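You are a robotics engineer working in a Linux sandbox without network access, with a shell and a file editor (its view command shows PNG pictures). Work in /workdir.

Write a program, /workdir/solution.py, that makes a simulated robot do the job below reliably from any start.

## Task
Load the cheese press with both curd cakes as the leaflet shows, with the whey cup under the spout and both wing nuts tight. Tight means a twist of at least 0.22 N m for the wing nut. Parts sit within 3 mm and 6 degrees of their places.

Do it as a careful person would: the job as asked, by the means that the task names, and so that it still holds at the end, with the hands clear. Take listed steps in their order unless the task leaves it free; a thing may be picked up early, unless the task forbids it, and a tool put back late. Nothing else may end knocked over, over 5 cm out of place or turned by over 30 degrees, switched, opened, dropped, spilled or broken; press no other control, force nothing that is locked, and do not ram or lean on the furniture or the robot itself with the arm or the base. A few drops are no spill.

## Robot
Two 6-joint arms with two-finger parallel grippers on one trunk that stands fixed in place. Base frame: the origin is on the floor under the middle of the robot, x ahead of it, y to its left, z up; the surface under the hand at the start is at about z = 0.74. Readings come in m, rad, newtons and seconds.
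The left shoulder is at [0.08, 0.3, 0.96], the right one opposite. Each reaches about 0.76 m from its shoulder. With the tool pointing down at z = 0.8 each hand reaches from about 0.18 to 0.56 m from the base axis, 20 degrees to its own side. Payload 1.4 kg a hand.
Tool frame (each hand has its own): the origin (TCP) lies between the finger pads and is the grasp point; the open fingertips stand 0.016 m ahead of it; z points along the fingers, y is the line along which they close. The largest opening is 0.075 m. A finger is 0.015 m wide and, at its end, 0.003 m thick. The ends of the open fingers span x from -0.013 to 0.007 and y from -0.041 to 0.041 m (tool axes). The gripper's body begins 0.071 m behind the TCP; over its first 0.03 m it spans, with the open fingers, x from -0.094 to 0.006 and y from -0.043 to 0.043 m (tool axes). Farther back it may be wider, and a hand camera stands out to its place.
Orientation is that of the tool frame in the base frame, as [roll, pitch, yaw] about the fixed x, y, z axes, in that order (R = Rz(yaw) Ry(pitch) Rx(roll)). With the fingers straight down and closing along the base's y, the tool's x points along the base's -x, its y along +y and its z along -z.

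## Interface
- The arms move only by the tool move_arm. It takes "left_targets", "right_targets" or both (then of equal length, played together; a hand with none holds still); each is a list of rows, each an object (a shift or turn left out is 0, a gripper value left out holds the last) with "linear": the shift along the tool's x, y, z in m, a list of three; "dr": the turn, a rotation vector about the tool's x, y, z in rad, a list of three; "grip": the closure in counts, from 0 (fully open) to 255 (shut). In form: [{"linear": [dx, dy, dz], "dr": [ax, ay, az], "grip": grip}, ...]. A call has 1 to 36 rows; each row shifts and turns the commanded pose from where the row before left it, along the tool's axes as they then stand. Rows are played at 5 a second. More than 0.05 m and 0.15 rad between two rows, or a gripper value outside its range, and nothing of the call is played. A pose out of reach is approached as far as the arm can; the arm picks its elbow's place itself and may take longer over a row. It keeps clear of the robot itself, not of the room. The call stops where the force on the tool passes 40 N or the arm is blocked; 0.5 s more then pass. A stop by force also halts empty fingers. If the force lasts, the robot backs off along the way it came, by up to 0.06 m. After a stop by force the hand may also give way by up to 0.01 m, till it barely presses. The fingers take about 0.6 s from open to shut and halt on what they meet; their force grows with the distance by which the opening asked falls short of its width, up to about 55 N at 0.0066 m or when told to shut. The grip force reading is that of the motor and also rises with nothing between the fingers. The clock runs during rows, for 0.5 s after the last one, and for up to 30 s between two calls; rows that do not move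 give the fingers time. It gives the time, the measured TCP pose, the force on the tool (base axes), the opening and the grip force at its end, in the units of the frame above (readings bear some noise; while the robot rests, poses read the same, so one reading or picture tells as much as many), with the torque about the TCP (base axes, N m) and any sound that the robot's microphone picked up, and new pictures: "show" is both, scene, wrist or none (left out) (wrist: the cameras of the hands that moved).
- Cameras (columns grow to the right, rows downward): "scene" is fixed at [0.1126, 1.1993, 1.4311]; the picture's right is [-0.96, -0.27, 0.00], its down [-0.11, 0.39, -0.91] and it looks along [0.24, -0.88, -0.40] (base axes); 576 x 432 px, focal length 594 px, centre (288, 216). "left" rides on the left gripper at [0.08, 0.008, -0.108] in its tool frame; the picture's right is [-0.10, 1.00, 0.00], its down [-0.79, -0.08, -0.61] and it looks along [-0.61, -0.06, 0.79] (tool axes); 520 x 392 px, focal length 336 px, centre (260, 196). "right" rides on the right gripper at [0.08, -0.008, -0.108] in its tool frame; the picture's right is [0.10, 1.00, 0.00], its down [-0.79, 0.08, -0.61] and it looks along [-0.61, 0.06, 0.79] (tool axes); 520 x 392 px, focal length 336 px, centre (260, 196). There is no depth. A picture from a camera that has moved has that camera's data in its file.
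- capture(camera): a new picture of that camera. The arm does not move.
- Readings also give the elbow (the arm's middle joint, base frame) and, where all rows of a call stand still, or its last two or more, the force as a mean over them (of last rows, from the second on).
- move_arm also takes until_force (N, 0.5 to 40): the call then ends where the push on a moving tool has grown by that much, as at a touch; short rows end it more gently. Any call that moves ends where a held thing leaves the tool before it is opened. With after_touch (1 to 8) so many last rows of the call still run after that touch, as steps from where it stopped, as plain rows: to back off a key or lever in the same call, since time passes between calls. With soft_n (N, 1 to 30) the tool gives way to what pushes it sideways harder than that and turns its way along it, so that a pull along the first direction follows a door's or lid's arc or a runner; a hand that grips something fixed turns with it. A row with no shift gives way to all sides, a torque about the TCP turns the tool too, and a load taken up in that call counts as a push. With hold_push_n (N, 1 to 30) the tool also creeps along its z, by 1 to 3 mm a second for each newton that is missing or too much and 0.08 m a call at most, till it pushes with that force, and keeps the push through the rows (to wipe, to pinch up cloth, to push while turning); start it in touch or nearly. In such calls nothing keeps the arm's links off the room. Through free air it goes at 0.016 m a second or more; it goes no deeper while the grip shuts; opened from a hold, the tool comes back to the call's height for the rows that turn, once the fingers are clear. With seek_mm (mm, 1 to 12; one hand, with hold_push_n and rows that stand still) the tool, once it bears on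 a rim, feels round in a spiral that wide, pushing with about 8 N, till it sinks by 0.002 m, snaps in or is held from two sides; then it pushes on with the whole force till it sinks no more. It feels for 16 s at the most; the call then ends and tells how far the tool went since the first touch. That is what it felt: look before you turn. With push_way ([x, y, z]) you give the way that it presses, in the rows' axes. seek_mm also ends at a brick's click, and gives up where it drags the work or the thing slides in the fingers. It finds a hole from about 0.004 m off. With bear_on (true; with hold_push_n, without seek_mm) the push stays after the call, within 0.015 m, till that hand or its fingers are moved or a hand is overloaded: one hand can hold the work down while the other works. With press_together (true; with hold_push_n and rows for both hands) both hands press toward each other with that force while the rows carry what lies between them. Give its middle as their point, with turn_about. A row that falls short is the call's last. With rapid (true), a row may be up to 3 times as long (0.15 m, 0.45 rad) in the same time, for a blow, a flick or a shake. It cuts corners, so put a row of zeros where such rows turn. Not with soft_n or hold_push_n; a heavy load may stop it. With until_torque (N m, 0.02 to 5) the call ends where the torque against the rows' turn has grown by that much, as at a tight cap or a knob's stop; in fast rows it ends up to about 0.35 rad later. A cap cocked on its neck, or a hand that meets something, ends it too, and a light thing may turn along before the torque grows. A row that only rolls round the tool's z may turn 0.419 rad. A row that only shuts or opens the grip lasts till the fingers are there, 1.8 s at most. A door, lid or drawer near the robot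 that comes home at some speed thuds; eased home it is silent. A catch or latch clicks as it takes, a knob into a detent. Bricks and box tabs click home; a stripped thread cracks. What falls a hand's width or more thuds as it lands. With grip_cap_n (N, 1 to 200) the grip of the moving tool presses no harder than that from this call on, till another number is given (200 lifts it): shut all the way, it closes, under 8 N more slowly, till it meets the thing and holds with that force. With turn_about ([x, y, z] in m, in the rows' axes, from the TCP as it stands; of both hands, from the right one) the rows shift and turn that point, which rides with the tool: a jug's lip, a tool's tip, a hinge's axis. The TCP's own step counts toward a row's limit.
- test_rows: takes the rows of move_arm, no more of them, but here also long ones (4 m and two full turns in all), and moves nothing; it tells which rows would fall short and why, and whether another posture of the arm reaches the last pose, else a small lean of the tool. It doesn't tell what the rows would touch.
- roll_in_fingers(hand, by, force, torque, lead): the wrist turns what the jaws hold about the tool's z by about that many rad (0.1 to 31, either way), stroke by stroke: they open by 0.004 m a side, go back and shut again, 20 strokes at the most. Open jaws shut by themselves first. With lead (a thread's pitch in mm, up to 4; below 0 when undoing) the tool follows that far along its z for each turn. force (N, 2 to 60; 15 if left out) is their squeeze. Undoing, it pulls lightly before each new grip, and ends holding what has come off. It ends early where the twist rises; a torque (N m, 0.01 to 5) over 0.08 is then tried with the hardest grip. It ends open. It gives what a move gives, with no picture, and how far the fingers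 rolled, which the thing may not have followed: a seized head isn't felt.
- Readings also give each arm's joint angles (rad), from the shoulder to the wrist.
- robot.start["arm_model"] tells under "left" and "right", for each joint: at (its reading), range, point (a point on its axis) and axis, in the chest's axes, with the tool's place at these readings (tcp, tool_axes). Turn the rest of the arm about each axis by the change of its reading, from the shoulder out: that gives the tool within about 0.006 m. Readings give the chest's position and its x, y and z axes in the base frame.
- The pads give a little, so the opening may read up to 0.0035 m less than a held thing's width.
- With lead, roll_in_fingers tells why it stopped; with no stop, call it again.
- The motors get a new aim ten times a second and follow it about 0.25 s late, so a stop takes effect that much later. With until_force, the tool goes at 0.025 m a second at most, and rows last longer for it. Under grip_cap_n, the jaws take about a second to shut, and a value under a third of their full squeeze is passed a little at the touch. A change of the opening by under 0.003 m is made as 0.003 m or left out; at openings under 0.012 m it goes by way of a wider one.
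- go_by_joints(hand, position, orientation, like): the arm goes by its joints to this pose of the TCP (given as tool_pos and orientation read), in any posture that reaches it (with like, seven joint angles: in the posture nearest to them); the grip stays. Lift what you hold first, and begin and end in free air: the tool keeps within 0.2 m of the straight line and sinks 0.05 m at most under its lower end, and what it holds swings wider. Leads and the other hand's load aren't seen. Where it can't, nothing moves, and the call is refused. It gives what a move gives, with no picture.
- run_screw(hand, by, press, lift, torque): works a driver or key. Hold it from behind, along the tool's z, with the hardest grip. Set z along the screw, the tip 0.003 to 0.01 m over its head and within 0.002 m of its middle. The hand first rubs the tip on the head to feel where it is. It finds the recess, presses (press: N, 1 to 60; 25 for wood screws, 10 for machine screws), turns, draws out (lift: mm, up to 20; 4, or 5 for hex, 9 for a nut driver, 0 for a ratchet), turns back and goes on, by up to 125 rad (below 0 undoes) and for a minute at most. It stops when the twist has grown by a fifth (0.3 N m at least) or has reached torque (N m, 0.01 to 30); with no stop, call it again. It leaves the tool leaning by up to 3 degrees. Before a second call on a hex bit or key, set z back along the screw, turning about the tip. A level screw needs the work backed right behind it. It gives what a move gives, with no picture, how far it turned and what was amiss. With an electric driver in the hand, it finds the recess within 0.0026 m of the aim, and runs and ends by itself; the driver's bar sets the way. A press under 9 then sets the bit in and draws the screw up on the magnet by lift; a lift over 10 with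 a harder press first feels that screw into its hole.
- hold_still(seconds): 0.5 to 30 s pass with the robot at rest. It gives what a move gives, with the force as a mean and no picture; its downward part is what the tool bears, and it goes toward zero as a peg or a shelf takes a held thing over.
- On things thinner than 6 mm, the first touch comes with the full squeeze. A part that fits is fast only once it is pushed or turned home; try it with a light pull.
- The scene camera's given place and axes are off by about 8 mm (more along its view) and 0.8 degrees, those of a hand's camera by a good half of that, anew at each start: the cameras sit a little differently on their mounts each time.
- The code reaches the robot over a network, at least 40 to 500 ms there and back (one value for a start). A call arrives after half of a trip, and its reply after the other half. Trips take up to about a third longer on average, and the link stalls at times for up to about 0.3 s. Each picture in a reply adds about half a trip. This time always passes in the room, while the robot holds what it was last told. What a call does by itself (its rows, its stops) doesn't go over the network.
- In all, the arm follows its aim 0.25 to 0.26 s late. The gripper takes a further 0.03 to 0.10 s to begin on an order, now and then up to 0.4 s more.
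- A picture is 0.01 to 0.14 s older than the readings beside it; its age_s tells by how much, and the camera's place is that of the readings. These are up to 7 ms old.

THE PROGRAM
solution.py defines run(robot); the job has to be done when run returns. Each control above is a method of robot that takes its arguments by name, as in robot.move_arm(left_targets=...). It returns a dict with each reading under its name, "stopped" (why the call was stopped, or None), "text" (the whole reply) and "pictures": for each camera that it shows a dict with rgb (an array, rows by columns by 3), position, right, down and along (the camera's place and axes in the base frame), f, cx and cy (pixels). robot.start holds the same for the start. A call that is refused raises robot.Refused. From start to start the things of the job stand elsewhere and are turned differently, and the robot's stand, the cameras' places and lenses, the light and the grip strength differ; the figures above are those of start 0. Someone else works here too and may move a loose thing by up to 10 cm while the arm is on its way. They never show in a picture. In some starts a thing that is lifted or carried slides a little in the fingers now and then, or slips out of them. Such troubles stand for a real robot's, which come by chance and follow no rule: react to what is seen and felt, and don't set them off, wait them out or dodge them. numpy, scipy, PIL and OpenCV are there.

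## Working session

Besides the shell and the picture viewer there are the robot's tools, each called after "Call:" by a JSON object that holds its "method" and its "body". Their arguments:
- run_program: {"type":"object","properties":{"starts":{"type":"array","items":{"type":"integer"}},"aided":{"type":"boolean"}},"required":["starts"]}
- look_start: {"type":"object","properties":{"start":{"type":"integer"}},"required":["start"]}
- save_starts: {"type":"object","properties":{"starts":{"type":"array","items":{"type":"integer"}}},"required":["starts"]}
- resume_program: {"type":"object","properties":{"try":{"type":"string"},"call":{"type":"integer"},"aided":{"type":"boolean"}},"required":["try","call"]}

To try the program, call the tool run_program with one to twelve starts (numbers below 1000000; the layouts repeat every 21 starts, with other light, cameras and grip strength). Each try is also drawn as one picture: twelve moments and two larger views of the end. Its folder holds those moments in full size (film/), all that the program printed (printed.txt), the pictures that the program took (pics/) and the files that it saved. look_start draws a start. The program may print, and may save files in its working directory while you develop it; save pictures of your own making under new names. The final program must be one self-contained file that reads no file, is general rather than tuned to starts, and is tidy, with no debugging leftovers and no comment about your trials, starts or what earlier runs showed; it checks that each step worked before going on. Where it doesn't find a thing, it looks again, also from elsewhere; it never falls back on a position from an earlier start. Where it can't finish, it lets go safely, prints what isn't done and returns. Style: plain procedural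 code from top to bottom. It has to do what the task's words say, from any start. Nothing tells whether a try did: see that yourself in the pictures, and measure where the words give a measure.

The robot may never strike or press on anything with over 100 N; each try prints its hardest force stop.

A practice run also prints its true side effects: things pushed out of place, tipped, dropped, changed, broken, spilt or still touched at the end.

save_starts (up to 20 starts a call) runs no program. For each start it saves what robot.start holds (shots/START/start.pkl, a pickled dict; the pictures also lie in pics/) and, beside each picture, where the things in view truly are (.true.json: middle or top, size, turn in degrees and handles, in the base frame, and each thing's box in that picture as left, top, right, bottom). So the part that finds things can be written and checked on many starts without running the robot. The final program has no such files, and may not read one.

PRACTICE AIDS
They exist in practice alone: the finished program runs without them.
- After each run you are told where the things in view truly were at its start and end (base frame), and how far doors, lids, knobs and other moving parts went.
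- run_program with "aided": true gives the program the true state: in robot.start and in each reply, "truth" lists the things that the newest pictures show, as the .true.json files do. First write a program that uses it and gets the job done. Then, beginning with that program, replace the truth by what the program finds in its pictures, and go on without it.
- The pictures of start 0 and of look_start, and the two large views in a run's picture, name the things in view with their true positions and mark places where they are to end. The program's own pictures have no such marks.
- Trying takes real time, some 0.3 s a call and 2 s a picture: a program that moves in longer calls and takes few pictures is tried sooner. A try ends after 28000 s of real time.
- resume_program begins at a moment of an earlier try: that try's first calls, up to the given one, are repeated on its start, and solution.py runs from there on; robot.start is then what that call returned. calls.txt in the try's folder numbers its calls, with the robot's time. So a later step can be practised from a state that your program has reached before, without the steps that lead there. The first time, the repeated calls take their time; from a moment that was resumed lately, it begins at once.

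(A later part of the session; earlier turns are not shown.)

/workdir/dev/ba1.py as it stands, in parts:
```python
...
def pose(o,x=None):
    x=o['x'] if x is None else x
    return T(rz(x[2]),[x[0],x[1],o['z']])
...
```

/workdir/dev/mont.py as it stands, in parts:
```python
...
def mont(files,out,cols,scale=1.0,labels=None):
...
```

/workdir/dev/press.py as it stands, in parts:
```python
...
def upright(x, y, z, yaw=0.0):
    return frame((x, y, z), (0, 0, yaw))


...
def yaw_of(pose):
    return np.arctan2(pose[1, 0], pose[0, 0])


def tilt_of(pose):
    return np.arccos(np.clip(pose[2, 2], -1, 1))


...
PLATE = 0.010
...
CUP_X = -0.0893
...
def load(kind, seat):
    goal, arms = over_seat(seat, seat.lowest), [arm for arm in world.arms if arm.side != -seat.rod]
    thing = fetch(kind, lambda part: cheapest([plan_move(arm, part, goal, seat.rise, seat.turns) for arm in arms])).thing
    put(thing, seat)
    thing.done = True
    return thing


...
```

```bash
cd /workdir/dev/src; cat 86_nuts.py 90_job.py; cat ../steps.py ../dv.py ../build.sh
```

```text
# ---------------------------------------------------------------- the wing nuts

THREAD_START = 0.192
ON_ROD = np.array([0.0004, 0.0004, 0.0005, 0.003, 0.003, 0.03])
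LOOKING, TURNING = 0.84, 1.36
SWING = 1.18
ON_HUB = 0.0182
TIGHT, FIRM = 0.35, 1.1
LEFT_THE_TOOL = 'the held thing left the tool'


def bearing_of(arm, nut):
    return np.arctan2(*(nut.pose[:3, 3] - arm.base)[1::-1])


def heading_of(arm):
    return np.arctan2(*tool_of(arm)[1::-1, 2])


def gap_under(nut):
    return (inv(all_of('bar')[0].pose) @ nut.pose)[2, 3] - 0.016


def around_nut(nut, heading, lean, height):
    """The tool with both wings of a nut between its fingers, and their tips so high over its foot."""
    return upright(*nut.pose[:3, 3], heading) @ leaning((0.021, 0, height), 0, lean) @ frame(-FINGER_BACK[0] * (1, 0, 1))


def swing(arm, nut, heading, lean, height):
    """Carry the fingers round a nut."""
    now = (heading_of(arm), np.arccos(-tool_of(arm)[2, 2]))
    stops = np.linspace(now, (heading, lean), int(norm(np.subtract(now, (heading, lean))) / 0.2) + 2)[1:]
    follow(arm, through(arm, [around_nut(nut, *stop, height) for stop in stops]), 0.033, free=False)


def see_nut(arm, nut):
    """Measure how high a nut is on its rod and how it is turned."""
    view = take_view(arm)
    measure(view, world.press, 0.5, True)
    measure(view, all_of('bar')[0], 0.5, True)
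    on_press = inv(world.press.pose) @ nut.pose
    height, yaw = min(on_press[2, 3], THREAD_START), yaw_of(on_press)
    others, turns = blockers(view, nut), np.radians(np.arange(-90, 90, 7.5))
    fits = [fit_edges(view, nut.shape, inv(camera_of(view)) @ rod_frame(arm.side, height, yaw + turn),
                      np.diag(np.square(ON_ROD * (1.5, 1.5, 1.5, 1, 1, 1))), others) for turn in turns]
    scores = [fit.share - 0.05 * abs(turn) if fit else 0 for fit, turn in zip(fits, turns)]
    best = np.argmax(scores)
    if scores[best] < 0.5:
        raise Trouble(f'the {arm.name} nut is not seen on its rod')
    reset_thing(nut, rod_frame(arm.side, height, yaw + turns[best] + fits[best].x[5]), ON_ROD)
    measure(view, nut, 0.5)


def twist_on(arm, nut):
    """The torque with which the nut resists being tightened."""
    twists = []
    for _ in range(4):
        take_reading(world.robot.hold_still(seconds=1.0))
        lever = tool_of(arm)[:3, 3] - nut.pose[:3, 3]
        twists.append(world.reading[arm.name + '_wrist_torque'] + np.cross(lever, world.reading[arm.name + '_contact_force']))
    return np.mean(twists, axis=0)[2]


def stroke(arm, nut):
    """Turn a nut by up to half a turn; tells whether it is tight.  The fingers shut on the wings
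    at a slant and swing round.  A nut that resists pries them apart, so their squeeze limits the twist.
    It is tight when it no longer creeps under a firm twist."""
    middle = bearing_of(arm, nut)
    end = middle - SWING
    heading = np.clip(end + (yaw_of(nut.pose) - 0.45 - end) % np.pi - 0.15, end, middle + SWING)
    step, force = (0.45, 28) if gap_under(nut) < 0.0015 else (np.pi, 15)
    height = 0.002 if gap_under(nut) > 0.006 else 0.004
    swing(arm, nut, heading, TURNING, 0.005)
    set_grip(arm, 0, force)
    tight = False
    for _ in range(30):
        if arm.opening < ON_HUB and heading <= end:
            break
        if arm.opening < ON_HUB:
            heading = max(heading - step, end)
            try:
                swing(arm, nut, heading, TURNING, height)
            except Trouble:
                if LEFT_THE_TOOL not in (world.reading['stopped'] or ''):
                    raise
            continue
        before = arm.opening
        twist = twist_on(arm, nut)
        if arm.opening > ON_HUB and twist < FIRM and force < 50:
            force *= 1.4
            set_grip(arm, 0, force)
        elif before - arm.opening < 0.00025:
            tight = twist > TIGHT
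            break
    nut.pose = upright(*nut.pose[:3, 3], heading_of(arm) + np.arcsin(min(arm.opening / 0.046, 1)))
    set_grip(arm, 0.06)
    swing(arm, nut, middle, LOOKING, 0.007)
    see_nut(arm, nut)
    return tight


def screw(side, gap=-1.0):
    """Turn a nut down till it is tight, or so near to the bar; tells whether it had to be turned."""
    arm, nut = world.arms[side < 0], world.nuts[side]
    rest(other_than(arm))
    set_grip(arm, 0.06)
    travel(arm, backed(around_nut(nut, bearing_of(arm, nut), LOOKING, 0.007), 0.06))
    look(arm, nut)
    follow(arm, straight(arm, backed(tool_of(arm), -0.06)), 0.012)
    see_nut(arm, nut)
    for count in range(30):
        yaw = yaw_of(nut.pose)
        if gap_under(nut) < gap or stroke(arm, nut):
            draw_back(arm, 0.06)
            return count > 0 or abs(wrapped(yaw_of(nut.pose) - yaw, np.pi)) > 0.15
    raise Trouble(f'the {arm.name} nut does not get tight')


def tighten_nuts():
    """Bring both nuts down to the bar, then tighten them in turn till neither gives any more."""
    screw(1, 0.0012)
    screw(-1)
    for side in SIDES * 4:
        if not screw(side):
            return
    raise Trouble('the nuts keep giving')


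# ---------------------------------------------------------------- the job

SYMMETRY = dict(pan=(0,), bar=(0, np.pi), nut=(0, np.pi))
AWKWARD = 9.0


def free_places(thing):
    """Open places on the table, spread out from the middle in front of the press."""
    grid = np.array([(x, y, TABLE + 0.005) for x in np.arange(0.30, 0.56, 0.03) for y in np.arange(-0.51, 0.52, 0.03)])
    gaps = np.min([distance(shape, carry(inv(at), grid)) for shape, at in scenery(thing)], axis=0)
    gaps -= norm(thing.shape.skin[:, :2], axis=1).max()
    places = []
    for k in np.argsort(norm(grid[:, :2] - (0.33, 0), axis=1) - 4 * np.minimum(gaps, 0.05)):
        if gaps[k] > 0.02 and all(norm(grid[k] - place[:3, 3]) > 0.1 for place in places):
            places.append(upright(*grid[k, :2], TABLE))
    return places[:10]


def make_way(thing, plan_for):
    """Move a thing, or else a neighbour, to a place where a good plan for it opens up."""
    for mover in sorted(loose_things(), key=lambda other: norm((other.pose - thing.pose)[:2, 3]))[:4]:
        stood, turns = mover.pose, SYMMETRY.get(mover.kind, ANY)
        for place in free_places(mover):
            move = cheapest([plan_move(arm, mover, place, 0.02, turns) for arm in world.arms])
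            mover.pose = place
            helps = move.cost < AWKWARD and plan_for(thing).cost < AWKWARD
            mover.pose = stood
            if helps:
                take(move)
                return set_down(mover, place @ upright(0, 0, 0, best_turn(mover, place, 0.02, turns)))


def fetch(kind, plan_for):
    """Take the part of a kind that is easiest to bring to its place."""
    plan = cheapest([plan_for(thing) for thing in loose_things() if thing.kind == kind])
    if plan.cost > AWKWARD:
        make_way(plan.thing, plan_for)
        plan = plan_for(plan.thing)
    if np.isinf(plan.cost):
        raise Trouble(f'there is no way to take the {kind}')
    take(plan)
    return plan


def load(kind, seat):
    goal, arms = over_seat(seat, seat.lowest), [arm for arm in world.arms if arm.side != -seat.rod]
    thing = fetch(kind, lambda part: cheapest([plan_move(arm, part, goal, seat.rise, seat.turns) for arm in arms])).thing
    put(thing, seat)
    thing.done = True
    return thing


def load_cup():
    load('cup', seat_in(world.press, (CUP_X, 0, PLATE), 0.0065, -0.004, 0.0006))


def load_pan():
    load('pan', seat_in(world.press, (0, 0, BED), 0.008, -0.004, 0.0007, front=0.065, turns=(0,)))


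def load_mould(side):
    world.moulds[side] = load('mould', seat_in(all_of('pan')[0], (0, side * MOULD_Y, 0.004), 0.004, -0.004, 0.0006))


def load_cake(side):
    load('cake', seat_in(world.moulds[side], (0, 0, 0.0035), 0.0665, 0.0405, 0.001, play=0.004))


def load_follower(side):
    load('follower', seat_in(world.moulds[side], (0, 0, 0.049), 0.021, 0.001, 0.0008, play=0.002))


def load_bar():
    bar = all_of('bar')[0]
    if not bar.holder:
        pass_bar(fetch('bar', lambda part: cheapest([plan_bar(part, arm) for arm in world.arms])))
    thread_bar(bar)
    bar.done = True


def load_nut(side):
    world.nuts[side] = load('nut', seat_in(world.press, (0, side * ROD_Y, THREAD_START), ROD_TOP - THREAD_START,
                                           -0.004, 0.0005, play=0.002, turns=ANY[::2], rod=side))


STEPS = [('finding the parts', find_parts), ('the cup', load_cup), ('the pan', load_pan),
         ('the right mould', load_mould, -1), ('the left mould', load_mould, 1),
         ('the left cake', load_cake, 1), ('the right cake', load_cake, -1),
         ('the left follower', load_follower, 1), ('the right follower', load_follower, -1),
         ('the bar', load_bar), ('the right nut', load_nut, -1), ('the left nut', load_nut, 1),
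         ('tightening the nuts', tighten_nuts)]


def empty_hands():
    """After a mishap: open and draw back, note what has dropped, and put back what is still held."""
    for arm in sorted(world.arms, key=lambda arm: arm.held is not None):
        thing = arm.held
        if thing:
            set_grip(arm, 0, arm.way.force)
        if thing and arm.opening > 0.6 * arm.way.width:
            rise(arm, 0.045)
            if thing.source is not None:
                set_down(thing, thing.source)
            continue
        if thing:
            hand_over(thing, None)
            reset_thing(thing, upright(*thing.pose[:2, 3], TABLE, yaw_of(thing.pose)), STANDING)
            thing.lost = True
        if clearance(tool_of(arm)[None], moving_skin(arm), obstacles(arm))[0] < 0.02:
            set_grip(arm, max(arm.opening, 0.06))
            draw_back(arm)


def insist(step, *arguments):
    """Do a step; after a mishap, sort things out and do it again.  Tells whether it got done."""
    for attempt in range(6):
        try:
            if attempt:
                empty_hands()
            for thing in world.things:
                if thing.lost:
                    find_again(thing)
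            step(*arguments)
            return True
        except (Trouble, world.robot.Refused) as trouble:
            print(f'Mishap: {trouble}.')
    return False


def withdraw():
    empty_hands()
    for arm in world.arms:
        rest(arm)


def begin(robot):
    world.robot, world.reading, world.cov = robot, robot.start, np.zeros((0, 0))
    world.things, world.press, world.moulds, world.nuts = [], None, {}, {}
    world.arms = [make_arm('left', 1), make_arm('right', -1)]
    correct(np.zeros(len(world.cov)))
    take_reading(robot.start)


def run(robot):
    begin(robot)
    steps = list(STEPS)
    while steps and insist(*steps[0][1:]):
        steps.pop(0)
    insist(withdraw)
    print('Not done: ' + ', '.join(step[0] for step in steps) + '.' if steps else 'The press is loaded and both nuts are tight.')
from dv import *
import glob,resource
def go(robot,runs=None,until=None,then=None,more=()):
    """runs: folders whose checkpoint is matched to robot.start"""
    try:
        first=0
        if robot.start['time']>0:
            key=lambda r:np.r_[r['left_joint angles'],r['right_joint angles'],1e-4*r['time']]
            d,f=min((np.abs(key(pickle.load(open(f,'rb'))['reading'])-key(robot.start)).max(),f) for r in runs for f in glob.glob(f'/workdir/runs/{r}/ck_*.pkl'))
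            restore(robot,f);first=int(f.split('ck_')[1][:2])+1 if then is None else then;say('resumed',f,d)
        else: begin(Logged(robot))
        trace()
        S=list(P.STEPS)+list(more)
        for k,(name,f,*a) in enumerate(S):
            if k<first: continue
            if not P.insist(f,*a): say('NOT DONE',name);break
            checkpoint('%02d'%k)
            if k==until: break
        else: say('ALL DONE')
        if until is None: P.insist(P.withdraw)
    except Exception as e:
        import traceback;tb=traceback.extract_tb(e.__traceback__);say('CRASH',repr(e),[f'{f.name}:{f.lineno}' for f in tb[1:]])
    finally:
        u=resource.getrusage(0);say(' END cpu',round(u.ru_utime),'MB',u.ru_maxrss//1000);world.robot.save()
# development helpers
import sys,pickle,time; sys.path.insert(0,'/workdir/dev')
import press as P
from press import *
from mont import mont
np.set_printoptions(precision=2,suppress=True,linewidth=170)
def init(start):
    world.__dict__.clear(); begin(Record(start=start))
def dots(rgb,sets,s=2,box=None):
    im=cv2.resize(np.ascontiguousarray(np.clip(rgb,0,255).astype(np.uint8)),None,fx=s,fy=s,interpolation=cv2.INTER_CUBIC)
    for uv,col in sets:
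        for u,v in uv:
            if abs(u)<2000 and abs(v)<2000: cv2.circle(im,(int(((u+.5)*s-.5)*16),int(((v+.5)*s-.5)*16)),14,col,-1,cv2.LINE_AA,4)
    return im if box is None else im[box[1]*s:box[3]*s,box[0]*s:box[2]*s]
def overlay_sets(view):
    sets=[]
    for t in world.things:
        seen=inv(camera_of(view))@place_of(t);p,w=visible_edges(view,t.shape,seen,blockers(view,t))
        sets.append((project(view,carry(seen,p)),(0,255,0) if t.holder else (255,0,0)))
    for sh,at in hand_parts(view.opening)[:2]:
        sets.append((project(view,carry(inv(mount_of(view.arm))@at,sh.points[::3])),(255,255,0)))
    return sets
def overlay(view,s=2): return dots(view.image,overlay_sets(view),s)

# ---- logging robot
import os,json
class Logged:
    def __init__(s,robot,calls=0):
        s._r=robot;s.start=robot.start;s.Refused=robot.Refused;s.n=calls;s.log=[('start',{},s._slim(robot.start))];s.t0=time.time()
    def _slim(s,d):
        d=dict(d)
        if d.get('pictures'): d['pictures']={k:{**v,'rgb':None} for k,v in d['pictures'].items()}
        return d
    def __getattr__(s,name):
        f=getattr(s._r,name)
        def call(**kw):
            d=f(**kw);s.n+=1;s.log.append((name,kw,s._slim(d)))
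            if d.get('truth'): world.truth=d['truth']
            return d
        return call
    def save(s,f='log.pkl'): pickle.dump(s.log,open(f,'wb'))
class _L:
    def __init__(s,out): s.out=out
    def write(s,x):
        if s.out or 'runs/' not in os.getcwd(): sys.stdout.write(x)
        if 'runs/' in os.getcwd(): open('trace.txt','a').write(x)
    def flush(s): sys.stdout.flush()
LOG,BOTH=_L(0),_L(1)
def say(*a):
    r=getattr(world,'robot',None)
    print(f"[{getattr(r,'n',0)} t={world.reading.get('time',0):.0f} w={time.time()-getattr(r,'t0',time.time()):.0f}]",*a,flush=True,file=LOG if a and str(a[0]).startswith(' ') or a[0]=='CHECKPOINT' else BOTH)
def checkpoint(name):
    pickle.dump(dict({k:v for k,v in world.__dict__.items() if k not in('robot','view')},calls=world.robot.n),open(f'ck_{name}.pkl','wb'));say('CHECKPOINT',name)
def restore(robot,f):
    d=pickle.load(open(f,'rb'));world.__dict__.clear();world.__dict__.update(d);world.robot=Logged(robot,d['calls'])
    for a in world.arms:
        if a.held: a.held.shape=Record(**{**vars(SHAPES[a.held.kind]),'squeeze':a.held.shape.squeeze})
    for t in world.things:
        if not t.holder: t.shape=SHAPES[t.kind]
def savepic(im,name):
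    os.makedirs('ov',exist_ok=True);cv2.imwrite(f'ov/{world.robot.n:04d}_{name}.jpg',im[...,::-1],[1,90])

NAMES={'whey pan':'pan','cheese mould':'mould','curd cake':'cake','wooden follower':'follower','pressure bar':'bar','whey cup':'cup','wing nut':'nut','curd board':'board'}
def true_pose(t):
    k=NAMES[t['name']];yaw=np.radians(t['yaw']+90*(k=='pan'));p=upright(*t['centre'][:2],t['foot_top_z'][0],yaw)
    return k,(p@frame((0.0155,0,0)) if k=='pan' else p)
def nearest_truth(thing):
    c=[true_pose(t)+(t,) for t in getattr(world,'truth',[]) if NAMES.get(t['name'])==thing.kind]
    return min(c,key=lambda x:norm(x[1][:3,3]-place_of(thing)[:3,3]))[2] if c else None
def tell(thing):
    t=nearest_truth(thing);p=place_of(thing);c=carry(p,((thing.shape.low+thing.shape.high)/2)[None])[0]
    return f"{thing.kind} est {(c*1e3).round(1)} yaw {np.degrees(yaw_of(p)):.1f} tilt {np.degrees(tilt_of(p)):.1f}"+(f" | true {np.array(t['centre'])*1e3} yaw {t['yaw']} tilt {t['tilt']}" if t else '')
def wrap(name,after=None,before=None):
    f=getattr(P,name)
    def g(*a,**k):
        n=getattr(world.robot,'n',0)
        if before: before(*a,**k)
        r=f(*a,**k)
        if after: after(r,n,*a,**k)
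        return r
    setattr(P,name,g)
def desc(p):
    if not np.isfinite(p.cost): return 'NONE'
    a=p.thing.pose@p.grip
    return '%s %s %.1f w%d l%d h%d'%(p.thing.kind,p.arm.name[0],p.cost,p.way.width*1e3,round(np.degrees(np.arccos(-a[2,2]))),round(np.degrees(np.arctan2(a[1,2],a[0,2]))))
def tw(arm):
    return world.reading[arm.name+'_wrist_torque'][2]
def trace(pics=True):
    def look(v,n,arm,*h):
        say(' look',arm.name[0],' '.join(f'{t.kind[:3]}{t.share:.2f}' for t in world.things if t.share is not None),*[tell(a.held) for a in world.arms if a.held])
        if pics: savepic(overlay(v),arm.name[0])
    def settle(r,n,arm,goal,point,*a,**k):
        now=tool_of(arm)@point
        if world.robot.n>n: say(' settle',r,world.robot.n-n,'calls',((now-goal)[:3,3]*1e3).round(1),(turn_of(now@inv(goal))*1e3).round())
    wrap('look',look);wrap('settle',settle)
    wrap('set_grip',lambda r,n,arm,*a:say(' grip',a,'->',arm.opening,world.reading[arm.name+'_grasp_force']))
    wrap('loosen',before=lambda t,sp,*a:say(' LOOSEN',t.kind) if sp is P.SLIPPED or sp is P.NUDGED else 0)
    wrap('search',lambda r,n,v,kind,*a,**k:say(' search',kind,[(round(float(p.share),2),round(float(p.score),2),(p.pose[:2,3]*1e3).round().astype(int).tolist()) for p in r[:4]]))
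    wrap('take',lambda r,n,p:say(' TAKEN',tell(p.thing)),lambda p:say(' TAKE',desc(p),tell(p.thing)))
    wrap('line_up',lambda r,n,t,*a:say(' LINED',tell(t)))
    wrap('set_down',lambda r,n,t,*a:say(' SETDOWN',tell(t)))
    wrap('put',lambda r,n,t,*a:say(' PUT',tell(t)))
    wrap('pass_bar',lambda r,n,p:say(' PASSED',tell(p.thing)))
    wrap('thread_bar',lambda r,n,t:say(' PUT',tell(t)))
    wrap('find_again',lambda r,n,t:say(' FOUND',tell(t)))
    wrap('twist_on',lambda r,n,arm,nut:say(' twist',round(r,2),arm.opening,world.reading[arm.name+'_grasp_force']))
    wrap('stroke',lambda r,n,arm,nut:say(' STROKE',arm.name[0],r,round(gap_under(nut),4),tell(nut)))
    wrap('screw',lambda r,n,*a:say(' SCREW',a,r))
    v0=P.take_view
    def take_view(arm): world.view=v0(arm);return world.view
    P.take_view=take_view
    if pics: wrap('see_nut',lambda r,n,arm,nut:savepic(overlay(world.view),arm.name[0]))
    i0=Trouble.__init__
    def ti(s,msg):
        import traceback;i0(s,msg);say(' TROUBLE',msg,'<',' '.join(f.name for f in traceback.extract_stack()[:-1] if f.filename.endswith('press.py'))[-90:])
    Trouble.__init__=ti
def aims_of(log,name):
    """commanded joints after each call, by integrating the rows from the start pose"""
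    init(log[0][2]);arm=world.arms[name=='right'];arm.stand=np.eye(4);pose=chain(arm,arm.q)[0];q=arm.q;out=[q]
    for m,kw,r in log[1:]:
        for row in kw.get(name+'_targets',[]):
            pose=pose@frame(row.get('linear',(0,0,0)),row.get('dr',(0,0,0)));q=solve_joints(arm,pose,q)[0][0]
        if r.get('stopped'): q=np.array(r[name+'_joint angles'])[JOINTS];pose=chain(arm,q)[0]
        out.append(q)
    return arm,out


#!/bin/sh
cat /workdir/dev/src/*.py > /workdir/dev/press.py
```

```bash
cd /workdir/runs; sed -n '/TAKE cup/,/CHECKPOINT 01/p' 032_start22/trace.txt | sed 's/ w=[0-9]*//' | cut -c1-210 | grep -v settle | head -60
```

```text
[46 t=73]  TAKE cup l 0.8 w48 l40 h-30 cup est [448.8 440.4 762. ] yaw 0.0 tilt 0.0 | true [457. 439. 762.] yaw -113.0 tilt 0
[47 t=100]  grip (0.0688,) -> 0.069 0.0
[49 t=103]  look l pre0.95 mou0.95 mou0.97 pan0.87 cup0.91
[51 t=105]  look l pre0.87 mou0.79 mou0.89 pan0.87 cup0.79
[53 t=108]  look l pre0.81 mou0.90 pan0.73 cup0.60
[58 t=118]  grip (0, 12) -> 0.048 15.7
[60 t=120]  look l pre0.88 mou0.87 pan1.00 cup0.66 cup est [448.4 438.9 788.1] yaw -0.3 tilt 0.3 | true [456. 438. 788.] yaw -113.0 tilt 0
[60 t=120]  TAKEN cup est [448.4 438.9 788.1] yaw -0.3 tilt 0.3 | true [456. 438. 788.] yaw -113.0 tilt 0
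[62 t=127]  look l pre0.71 fol1.00 fol1.00 cup0.64 cup est [435.9  -0.2 796.1] yaw 29.3 tilt 0.4 | true [443.  -2. 796.] yaw -84.0 tilt 0
[67 t=134]  look l pre0.65 fol0.78 fol0.95 cup0.61 cup est [439.9   1.2 780.5] yaw 30.7 tilt 0.4 | true [447.   0. 780.] yaw -82.0 tilt 1
[72 t=140]  look l pre0.72 fol1.00 fol0.98 cup0.60 cup est [439.2   0.  780.3] yaw 29.4 tilt 0.6 | true [446.  -1. 780.] yaw -84.0 tilt 1
[72 t=140]  LINED cup est [439.2   0.  780.3] yaw 29.4 tilt 0.6 | true [446.  -1. 780.] yaw -84.0 tilt 1
[74 t=144]  look l pre0.77 fol1.00 fol0.96 cup0.68 cup est [441.6  -0.2 775. ] yaw 30.1 tilt 0.7 | true [448.  -2. 775.] yaw -83.0 tilt 1
[75 t=145]  grip (0.058800000000000005,) -> 0.059 0.0
[77 t=148]  look l pre0.73 fol0.73 fol0.71 pan0.87 cup0.84
[77 t=148]  TROUBLE the cup does not sit in its place < insist load_cup load put check_seat
[77 t=148]  TAKE cup l 0.9 w48 l46 h0 cup est [441.   -0.6 772.2] yaw 30.0 tilt 0.7 | true [448.  -1. 772.] yaw -83.0 tilt 0
[78 t=155]  grip (0.0688,) -> 0.069 0.0
[80 t=157]  look l pre0.78 mou0.00 fol0.99 fol1.00 bar0.92 pan0.82 cup0.86
[80 t=157]  search mould [(0.4, 0.19, [477, 144]), (0.4, 0.18, [471, 161]), (0.42, 0.16, [488, 181]), (0.39, 0.15, [508, 166])]
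[82 t=161]  look l pre0.66 fol0.99 fol0.98 pan0.83 cup0.80
[84 t=164]  look l pre0.65 fol1.00 fol0.99 cup0.55
[86 t=168]  grip (0, 12) -> 0.048 15.8
[88 t=171]  look l pre0.70 fol1.00 fol1.00 cup0.74 cup est [441.   -0.6 800.1] yaw 30.0 tilt 1.5 | true [449.  -2. 799.] yaw -83.0 tilt 0
[88 t=171]  TAKEN cup est [441.   -0.6 800.1] yaw 30.0 tilt 1.5 | true [449.  -2. 799.] yaw -83.0 tilt 0
[90 t=173]  look l pre0.78 fol0.95 fol1.00 pan0.93 cup0.76 cup est [438.4   0.8 797.2] yaw 30.5 tilt 0.3 | true [447.   0. 796.] yaw -82.0 tilt 1
[95 t=180]  look l pre0.64 fol1.00 fol0.99 pan0.86 cup0.71 cup est [438.3  -0.3 780.9] yaw 29.8 tilt 0.4 | true [447.  -1. 780.] yaw -83.0 tilt 1
[99 t=185]  look l pre0.62 fol0.91 fol0.98 pan0.96 cup0.76 cup est [439.1   0.8 781.5] yaw 31.3 tilt 0.3 | true [447.   0. 780.] yaw -81.0 tilt 1
[99 t=185]  LINED cup est [439.1   0.8 781.5] yaw 31.3 tilt 0.3 | true [447.   0. 780.] yaw -81.0 tilt 1
[101 t=188]  look l pre0.76 fol0.86 fol0.99 cup0.74 cup est [440.5   0.3 772.9] yaw 30.3 tilt 0.4 | true [449.  -1. 772.] yaw -82.0 tilt 1
[102 t=190]  grip (0.058800000000000005,) -> 0.059 0.0
[104 t=192]  look l pre0.62 fol0.72 pan0.80 cup0.86
[104 t=192]  TROUBLE the cup does not sit in its place < insist load_cup load put check_seat
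[105 t=194]  grip (0.06,) -> 0.059 0.1
[106 t=196]  TAKE cup r 0.9 w48 l46 h1 cup est [440.5  -0.2 772.7] yaw 30.3 tilt 1.0 | true [448.  -1. 772.] yaw -82.0 tilt 0
[108 t=207]  grip (0.0688,) -> 0.069 0.0
[110 t=212]  LOOSEN cup
[110 t=212]  look r pre0.77 mou0.00 fol0.74 fol0.67 pan0.84 cup0.92
[110 t=212]  search mould [(0.48, 0.26, [474, 141]), (0.44, 0.23, [462, 143]), (0.49, 0.22, [479, 145]), (0.51, 0.22, [478, 145])]
[112 t=215]  look r pre0.72 fol0.72 fol0.68 pan0.93 cup0.79
[114 t=218]  look r pre0.68 fol0.95 pan0.92 cup0.63
[116 t=222]  grip (0, 12) -> 0.048 15.2
[118 t=225]  look r pre0.72 fol0.88 pan0.79 cup0.79 cup est [439.9   1.6 801.6] yaw 30.3 tilt 0.8 | true [450.   0. 800.] yaw -82.0 tilt 1
[118 t=225]  TAKEN cup est [439.9   1.6 801.6] yaw 30.3 tilt 0.8 | true [450.   0. 800.] yaw -82.0 tilt 1
[120 t=227]  look r pre0.72 fol0.95 pan0.84 cup0.87 cup est [438.8   0.2 796.4] yaw 30.2 tilt 0.2 | true [450.  -2. 795.] yaw -83.0 tilt 0
[124 t=232]  look r pre0.67 fol0.96 pan0.91 cup0.81 cup est [439.3   2.3 780.8] yaw 30.6 tilt 0.6 | true [449.   1. 779.] yaw -82.0 tilt 0
[124 t=232]  LINED cup est [439.3   2.3 780.8] yaw 30.6 tilt 0.6 | true [449.   1. 779.] yaw -82.0 tilt 0
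[126 t=235]  look r pre0.75 fol0.92 pan0.90 cup0.95 cup est [438.6   1.9 773.3] yaw 30.2 tilt 0.1 | true [449.   0. 772.] yaw -83.0 tilt 0
[127 t=236]  grip (0.058800000000000005,) -> 0.059 0.0
[129 t=239]  look r pre0.80 fol0.85 fol0.75 pan0.81 cup0.72
[129 t=239]  PUT cup est [439.1   1.6 773.1] yaw 30.1 tilt 0.3 | true [449.   0. 772.] yaw -83.0 tilt 0
[129 t=239] CHECKPOINT 01
```

```bash
cd /workdir/runs; ls 032_start22 | head -30; ls 032_start22/ov | head -30 | tr '\n' ' '; cat ../dev/crop.py; cat ../dev/mont.py
```

```text
calls.txt
ck_00.pkl
ck_01.pkl
ck_02.pkl
ck_03.pkl
ck_04.pkl
ck_05.pkl
ck_06.pkl
ck_07.pkl
ck_08.pkl
ck_09.pkl
ck_10.pkl
ck_11.pkl
ck_12.pkl
film
film.png
log.pkl
ov
pics
printed.txt
solution.py
trace.txt
0049_l.jpg 0051_l.jpg 0053_l.jpg 0060_l.jpg 0062_l.jpg 0067_l.jpg 0072_l.jpg 0074_l.jpg 0077_l.jpg 0080_l.jpg 0082_l.jpg 0084_l.jpg 0088_l.jpg 0090_l.jpg 0095_l.jpg 0099_l.jpg 0101_l.jpg 0104_l.jpg 0110_r.jpg 0112_r.jpg 0114_r.jpg 0118_r.jpg 0120_r.jpg 0124_r.jpg 0126_r.jpg 0129_r.jpg 0133_l.jpg 0135_l.jpg 0137_l.jpg 0145_l.jpg import sys
from PIL import Image
import numpy as np
from mont import mont
# crop.py cols x0 y0 x1 y1 scale files   (box in 2x overlay pixels)
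c=int(sys.argv[1]);b=tuple(map(int,sys.argv[2:6]));s=float(sys.argv[6]);F=sys.argv[7:]
ims=[]
for f in F:
    a=np.array(Image.open(f).convert('RGB').crop(b)).astype(float);ims.append((255*(a/255)**.7).astype(np.uint8)[::-1,::-1].copy())
mont(ims,'/workdir/dev/m.png',c,s,[f[-22:] for f in F])
import sys
from PIL import Image, ImageDraw
def mont(files,out,cols,scale=1.0,labels=None):
    ims=[Image.open(f).convert('RGB') if isinstance(f,str) else Image.fromarray(f) for f in files]
    w=int(max(i.width for i in ims)*scale);h=int(max(i.height for i in ims)*scale)
    rows=(len(ims)+cols-1)//cols
    M=Image.new('RGB',(w*cols,h*rows))
    for k,i in enumerate(ims):
        i=i.resize((int(i.width*scale),int(i.height*scale)),Image.LANCZOS)
        d=ImageDraw.Draw(i); d.text((3,3),labels[k] if labels else (files[k][-30:] if isinstance(files[k],str) else str(k)),fill=(255,255,0))
        M.paste(i,((k%cols)*w,(k//cols)*h))
    M.save(out)
if __name__=='__main__':
    mont(sys.argv[4:],sys.argv[1],int(sys.argv[2]),float(sys.argv[3]))
```

```bash
cd /workdir/runs/032_start22/ov; python3 - <<'E'
import sys; sys.path.insert(0,'/workdir/dev')
from mont import mont
mont(['0074_l.jpg','0077_l.jpg'],'/workdir/dev/m.png',2,0.9)
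E
cd /workdir/dev; python3 - <<'E'
from dv import *
for s,ck in (('22','01'),('26','01'),('35','01'),('23','01'),('27','01'),('21','01'),('25','01')):
    d=pickle.load(open(f'/workdir/runs/032_start{s}/ck_{ck}.pkl','rb'))
    T=d['things'];pr=d['press'];cup=[t for t in T if t.kind=='cup'][0]
    m=inv(pr.pose@upright(CUP_X,0,PLATE))@cup.pose
    print(s,(m[:3,3]*1e3).round(1),np.degrees(tilt_of(m)).round(1),'press',(pr.pose[:3,3]*1e3).round(1),np.degrees(yaw_of(pr.pose)).round(1),[ (t['centre'],t['yaw']) for t in d['truth'] if 'press' in t['name'] and 'bar' not in t['name'] or 'cup' in t['name']])
E
```

```text
22 [ 1.2 -0.1  1.1] 0.3 press [527.2   1.6 740. ] 0.1 [([0.449, 0.0, 0.772], -83.0), ([0.835, -0.061, 0.873], -79.0)]
26 [1.7 1.  1. ] 0.8 press [547.5   0.8 740. ] 0.3 [([0.448, 0.001, 0.772], -73.0), ([0.786, 0.131, 0.873], -96.0)]
35 [2.4 1.  1.1] 0.5 press [597.5   2.  740. ] 0.5 [([0.499, 0.001, 0.772], -40.0), ([0.86, 0.103, 0.873], -95.0)]
23 [ 1.5 -0.5  1. ] 0.5 press [536.3  52.8 740. ] 0.1 [([0.449, 0.05, 0.772], -36.0), ([0.863, 0.04, 0.873], -77.0)]
27 [ 2.4 -1.2  0.3] 0.9 press [533.    5.4 740. ] 0.6 [([0.448, -0.001, 0.772], -67.0), ([0.836, 0.051, 0.873], -89.0)]
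21 [ 1.  -0.8  2.1] 0.5 press [538.4  -3.1 740. ] -0.3 [([0.449, 0.0, 0.772], -44.0), ([0.818, 0.058, 0.873], -90.0)]
25 [ 1.3 -1.   1. ] 0.7 press [537.5  60.  739.8] 1.2 [([0.449, 0.05, 0.772], -46.0), ([0.745, -0.075, 0.873], -99.0)]
```

View /workdir/dev/m.png

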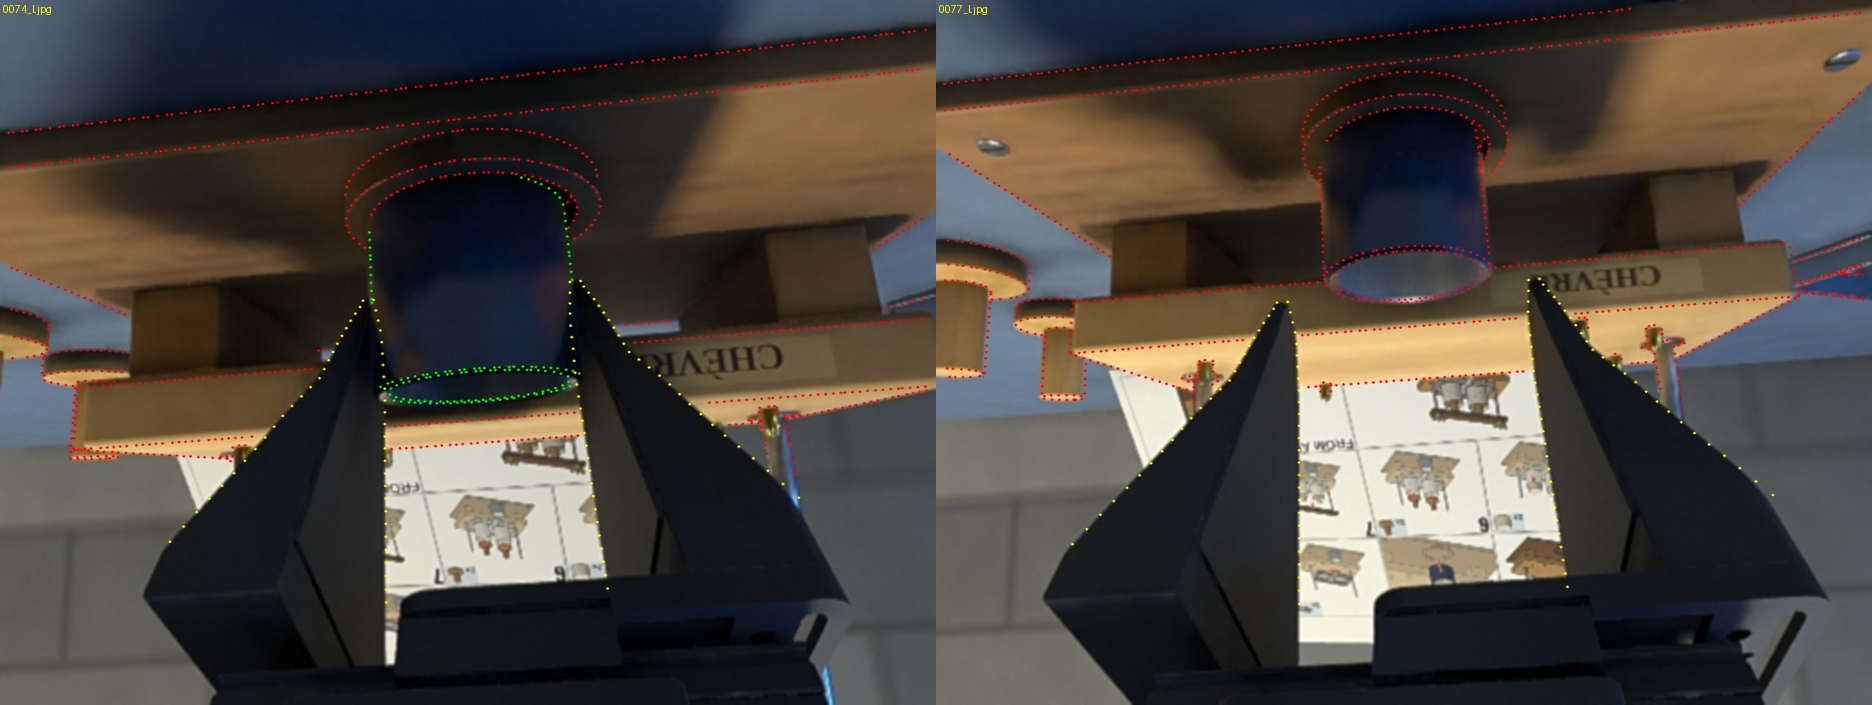

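```bash
cd /workdir/dev; python3 - <<'E'
from dv import *
d=pickle.load(open('/workdir/runs/032_start22/ck_12.pkl','rb'))
for t in d['truth']: print({k:v for k,v in t.items() if k not in('box','boxes')})
import json,glob
for t in json.load(open(glob.glob('/workdir/shots/0/**/*scene*.true.json',recursive=True)[0])) if 0 else []: print(t)
E
ls /workdir/shots | head -30 | tr '\n' ' '; cat /workdir/dev/t_shape6.py | head -70
```

```text
{'name': 'whey pan', 'centre': [0.524, 0.001, 0.811], 'size': [0.166, 0.12, 0.018], 'yaw': -90.0, 'tilt': 0, 'foot_top_z': [0.802, 0.82]}
{'name': 'cheese mould', 'centre': [0.538, 0.04, 0.841], 'size': [0.059, 0.059, 0.07], 'yaw': -150.0, 'tilt': 0, 'foot_top_z': [0.806, 0.876]}
{'name': 'curd cake', 'centre': [0.539, -0.037, 0.832], 'size': [0.051, 0.051, 0.045], 'yaw': -164.0, 'tilt': 0, 'foot_top_z': [0.81, 0.855]}
{'name': 'wooden follower', 'centre': [0.538, 0.04, 0.882], 'size': [0.052, 0.052, 0.054], 'yaw': -52.0, 'tilt': 0, 'foot_top_z': [0.855, 0.909]}
{'name': 'cheese mould', 'centre': [0.538, -0.038, 0.841], 'size': [0.059, 0.059, 0.07], 'yaw': -44.0, 'tilt': 0, 'foot_top_z': [0.806, 0.876]}
{'name': 'curd cake', 'centre': [0.538, 0.04, 0.832], 'size': [0.051, 0.051, 0.045], 'yaw': 28.0, 'tilt': 0, 'foot_top_z': [0.81, 0.855]}
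{'name': 'wooden follower', 'centre': [0.538, -0.039, 0.882], 'size': [0.052, 0.052, 0.054], 'yaw': -131.0, 'tilt': 0, 'foot_top_z': [0.855, 0.909]}
{'name': 'pressure bar', 'centre': [0.538, 0.001, 0.917], 'size': [0.24, 0.032, 0.016], 'yaw': 91.0, 'tilt': 1, 'foot_top_z': [0.908, 0.926]}
{'name': 'whey cup', 'centre': [0.449, 0.0, 0.772], 'size': [0.049, 0.049, 0.044], 'yaw': -83.0, 'tilt': 0, 'foot_top_z': [0.75, 0.794]}
{'name': 'wing nut', 'centre': [0.538, 0.1, 0.937], 'size': [0.044, 0.018, 0.022], 'yaw': -75.0, 'tilt': 0, 'foot_top_z': [0.926, 0.948]}
{'name': 'wing nut', 'centre': [0.538, -0.1, 0.935], 'size': [0.044, 0.018, 0.022], 'yaw': 152.0, 'tilt': 1, 'foot_top_z': [0.924, 0.946]}
{'name': 'curd board', 'centre': [0.378, -0.224, 0.746], 'size': [0.17, 0.09, 0.012], 'yaw': -66.0, 'tilt': 0, 'foot_top_z': [0.74, 0.752]}
{'name': 'press leaflet', 'centre': [0.835, -0.061, 0.873], 'size': [0.42, 0.193, 0.265], 'yaw': -79.0, 'tilt': 0, 'foot_top_z': [0.74, 1.005]}
0 1 10 11 12 13 14 15 16 17 18 19 2 20 21 22 23 3 35 4 5 56 6 7 8 9 from t_shape import *
# views saved from checkpoints / logs
def ck_views(run,cks,first):
    log=pickle.load(open(f'/workdir/runs/{run}/log.pkl','rb'));out=[]
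    class R: start=log[0][2];Refused=Exception
    for ck in cks:
        restore(R,f'/workdir/runs/{run}/ck_{ck}.pkl');m,kw,r=log[world.robot.n-first];assert m=='capture'
        arm=world.arms[kw['camera']=='right'];v=make_view(arm,r['pictures'][arm.name]);v.cam=camera_of(v);v.maps=None
        nut=world.nut;t=nearest_truth(nut);p=rod_frame(-1,nut.pose[2,3]-TABLE,0);nut.pose=upright(*p[:3,3],yaw_of(nut.pose))
        v.block=[blockers(v,nut)];out.append(([v],[nut]))
    return out
data=load(['010_start1','010_start2','010_start14','011_start0'])
for views,ths in data:
    for t in ths: t.shape=SHAPES[t.kind]
if 'cake' in sys.argv:
  def cake(p):
    a=np.radians([0,30,60,90]);top=[(p.r-p.f+p.f*np.cos(x),p.h-p.f+p.f*np.sin(x)) for x in a];low=[(p.r-p.g+p.g*np.cos(x),p.g-p.g*np.sin(x)) for x in a[::-1]]
    return model(tube(0,0,0,p.r-.0005,p.g,p.h-p.f,'s',[(0,0)]+low+top+[(0,p.h)]),tube(0,0,0,p.r-.006,0,p.h-.0003,''))
  ims=fitshape('cake',cake,dict(r=25.5,f=4,g=4,h=45),data,show=8,iters=(3,3,3,2,2,2))
else:
  data+=ck_views('021_start3',[f'st{k}' for k in range(12)],410)
  def nut(p):
    W=[(p.x0,p.z0),(p.x1,p.z1),(p.x2,p.z2),(p.x3,p.z3),(p.x4,p.z4),(p.x5,p.z5),(p.x6,p.z6)]
    return model(tube(0,0,p.ri,p.rt,0,p.h,'tsbi',[(p.r,p.zb),(p.rt,p.h)]),*[block(np.vstack(f),f) for f in [[[(s*x,y,z) for x,z in W] for y in(-p.t,p.t)] for s in SIDES]],gleam=float(sys.argv[1]))
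  d=dict(ri=4,r=9.2,rt=8.4,h=12,t=1.9,zb=0)
  for i,(x,z) in enumerate(WING*1000): d[f'x{i}']=x;d[f'z{i}']=z
  ims=fitshape('nut',nut,d,data,show=12,iters=(3,3,3,2,2,2,2),maxd=.25)
mont([cv2.resize(i,None,fx=400/max(i.shape),fy=400/max(i.shape)) for i in ims],'/workdir/dev/m%s.png'%('2'*('cake' in sys.argv)),4)
```

```bash
cd /workdir/runs; grep -B1 -A1 "TROUBLE the cup" 032_start26/trace.txt 032_start35/trace.txt -h | sed 's/ w=[0-9]*//' | cut -c1-170; echo; sed -n '/CHECKPOINT 04/,$p' 032_start25/trace.txt | sed 's/ w=[0-9]*//' | cut -c1-230 | head -30
```

```text
[69 t=135]  look l pre0.69 boa0.70 fol1.00 fol0.96 pan0.85 cup0.73
[69 t=135]  TROUBLE the cup does not sit in its place < insist load_cup load put check_seat
[70 t=137]  grip (0.06,) -> 0.0585 0.0
--
[79 t=159]  look r pre0.62 fol0.93 pan0.71 cup0.00
[79 t=159]  TROUBLE the cup is not where it was < insist load_cup load fetch take sight
[80 t=161]  grip (0.0689,) -> 0.0689 0.1
--
[110 t=212]  look r pre0.69 fol0.99 pan0.67 cup0.66
[110 t=212]  TROUBLE the cup does not sit in its place < insist load_cup load put check_seat
[111 t=214]  grip (0.06,) -> 0.0593 0.0
--
[139 t=260]  look r pre0.69 fol0.98 cup0.70
[139 t=260]  TROUBLE the cup does not sit in its place < insist load_cup load put check_seat
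[140 t=261]  grip (0.06,) -> 0.0588 0.0
--
[191 t=342]  look l pre0.75 boa0.69 fol0.93 fol0.97 pan0.76 cup0.81
[191 t=342]  TROUBLE the cup does not sit in its place < insist load_cup load put check_seat
[192 t=344]  grip (0.06,) -> 0.0585 0.0
--
[81 t=154]  look l pre0.65 pan0.69 cup0.84
[81 t=154]  TROUBLE the cup does not sit in its place < insist load_cup load put check_seat
[82 t=155]  grip (0.06,) -> 0.0593 0.1

[185 t=349] CHECKPOINT 04
[185 t=349]  TAKE cake r 1.3 w51 l50 h80 cake est [ 386.1 -133.4  774.5] yaw -0.0 tilt 0.0 | true [ 382. -139.  774.] yaw -112.0 tilt 0
[187 t=360]  grip (0.071,) -> 0.0711 0.0
[189 t=365]  LOOSEN cake
[189 t=365]  look r pre0.84 boa0.83 cak1.00 mou0.74 mou0.94 fol0.00 pan0.84 cup0.78
[189 t=365]  search follower [(0.79, 0.26, [531, -115]), (0.6, 0.2, [535, -108]), (0.53, 0.15, [538, -104]), (0.33, 0.1, [515, -99])]
[191 t=368]  look r pre0.67 cak0.93 cak0.95 fol0.97 pan0.85 cup0.90
[193 t=371]  look r pre0.69 boa0.00 cak0.94 cak0.94 fol0.88 pan0.85 cup0.96
[195 t=375]  settle True 2 calls [-0.4 -0.8  0.3] [ 3. -1.  3.]
[196 t=377]  grip (0.049999999999999996, 3) -> 0.0502 0.3
[197 t=378]  grip (0, 3) -> 0.0461 2.0
[199 t=380]  look r pre0.79 boa0.00 cak0.82 cak0.83 pan0.79 cake est [ 387.7 -131.1  800.9] yaw 0.5 tilt 0.9 | true [ 383. -139.  801.] yaw -112.0 tilt 0
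[199 t=380]  TAKEN cake est [ 387.7 -131.1  800.9] yaw 0.5 tilt 0.9 | true [ 383. -139.  801.] yaw -112.0 tilt 0
[200 t=386]  TROUBLE the right arm stopped in row 18 (right hand): the held thing left the tool; the commanded pose is now the measured one < insist load_cake load put travel follow play
[201 t=387]  grip (0, 3) -> 0.0111 0.0
[204 t=396]  look l pre0.89 mou0.78 mou0.71 fol0.81 fol0.00 bar0.95 pan0.74 cup0.91
[204 t=396]  search cake [(0.0, 0.0, [636, 128]), (0.0, 0.0, [630, -10]), (0.0, 0.0, [639, 116]), (0.0, 0.0, [645, 11])]
[204 t=396]  search cake [(0.0, 0.0, [651, 119]), (0.0, 0.0, [663, 116]), (0.0, 0.0, [663, 2]), (0.0, 0.0, [645, -1])]
[206 t=400]  look l pre0.76 mou0.98 mou0.77 pan0.78 cup0.99
[206 t=400]  search cake [(0.0, 0.0, [642, -61]), (0.0, 0.0, [633, -10]), (0.0, 0.0, [645, 14]), (0.0, 0.0, [678, -37])]
[206 t=400]  search cake [(0.0, 0.0, [651, -22]), (0.0, 0.0, [666, -1]), (0.0, 0.0, [696, -19]), (0.0, 0.0, [657, 8])]
[208 t=405]  look l pre0.89 boa0.78 mou0.94 mou0.81 fol1.00 pan0.79 cup0.86
[208 t=405]  search cake [(0.19, 0.06, [641, 143]), (0.2, 0.04, [654, 141]), (0.0, 0.0, [627, -10]), (0.0, 0.0, [672, -40])]
[208 t=405]  search cake [(0.23, 0.05, [662, 138]), (0.23, 0.05, [668, 138]), (0.16, 0.05, [657, 140]), (0.16, 0.03, [649, 141])]
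[210 t=410]  look l pre0.93 mou0.91 pan0.78 cup0.94
[210 t=410]  search cake [(0.48, 0.13, [622, -121]), (0.33, 0.08, [754, -65]), (0.21, 0.07, [645, 144]), (0.23, 0.06, [647, 143])]
[210 t=410]  search cake [(0.4, 0.09, [652, -148]), (0.27, 0.08, [641, -149]), (0.24, 0.06, [668, 139]), (0.19, 0.06, [656, 141])]
[212 t=415]  look l pre0.95 mou0.91 mou0.75 fol0.95 bar1.00 pan0.77 cup0.90
[212 t=415]  search cake [(0.48, 0.18, [754, -119]), (0.41, 0.13, [753, -78]), (0.38, 0.13, [751, -111]), (0.33, 0.12, [754, -64])]
[212 t=415]  search cake [(0.28, 0.08, [754, -119]), (0.23, 0.06, [666, 140]), (0.2, 0.05, [652, 141]), (0.21, 0.05, [742, -131])]
```

```bash
cd /workdir/runs/032_start25; tail -12 printed.txt | cut -c1-300; python3 - <<'E'
import sys,pickle; sys.path.insert(0,'/workdir/dev')
from mont import mont
mont(['ov/0204_l.jpg','ov/0206_l.jpg'],'/workdir/dev/m.png',2,0.8)
L=pickle.load(open('log.pkl','rb'))
for k in (199,200,201,204):
    m,kw,r=L[k];print(k,m,len(kw.get('right_targets',[])),r['right_tool_pos'],r['right_grip_width'],r['text'][:200].replace('\n',' | '))
    print([t for t in r.get('truth') or [] if 'cake' in t['name'] and t['centre'][2]>.8])
E
```

```text
Mishap: the cake cannot be found.
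Mishap: the cake cannot be found.
Mishap: the cake cannot be found.
Mishap: the cake cannot be found.
Mishap: the cake cannot be found.
[407 t=798 w=1115] NOT DONE the left cake
Mishap: the cake cannot be found.
Mishap: the cake cannot be found.
Mishap: the cake cannot be found.
Mishap: the cake cannot be found.
Mishap: the cake cannot be found.
Mishap: the cake cannot be found.Traceback (most recent call last):
  File "<stdin>", line 6, in <module>
KeyError: 'right_tool_pos'
```

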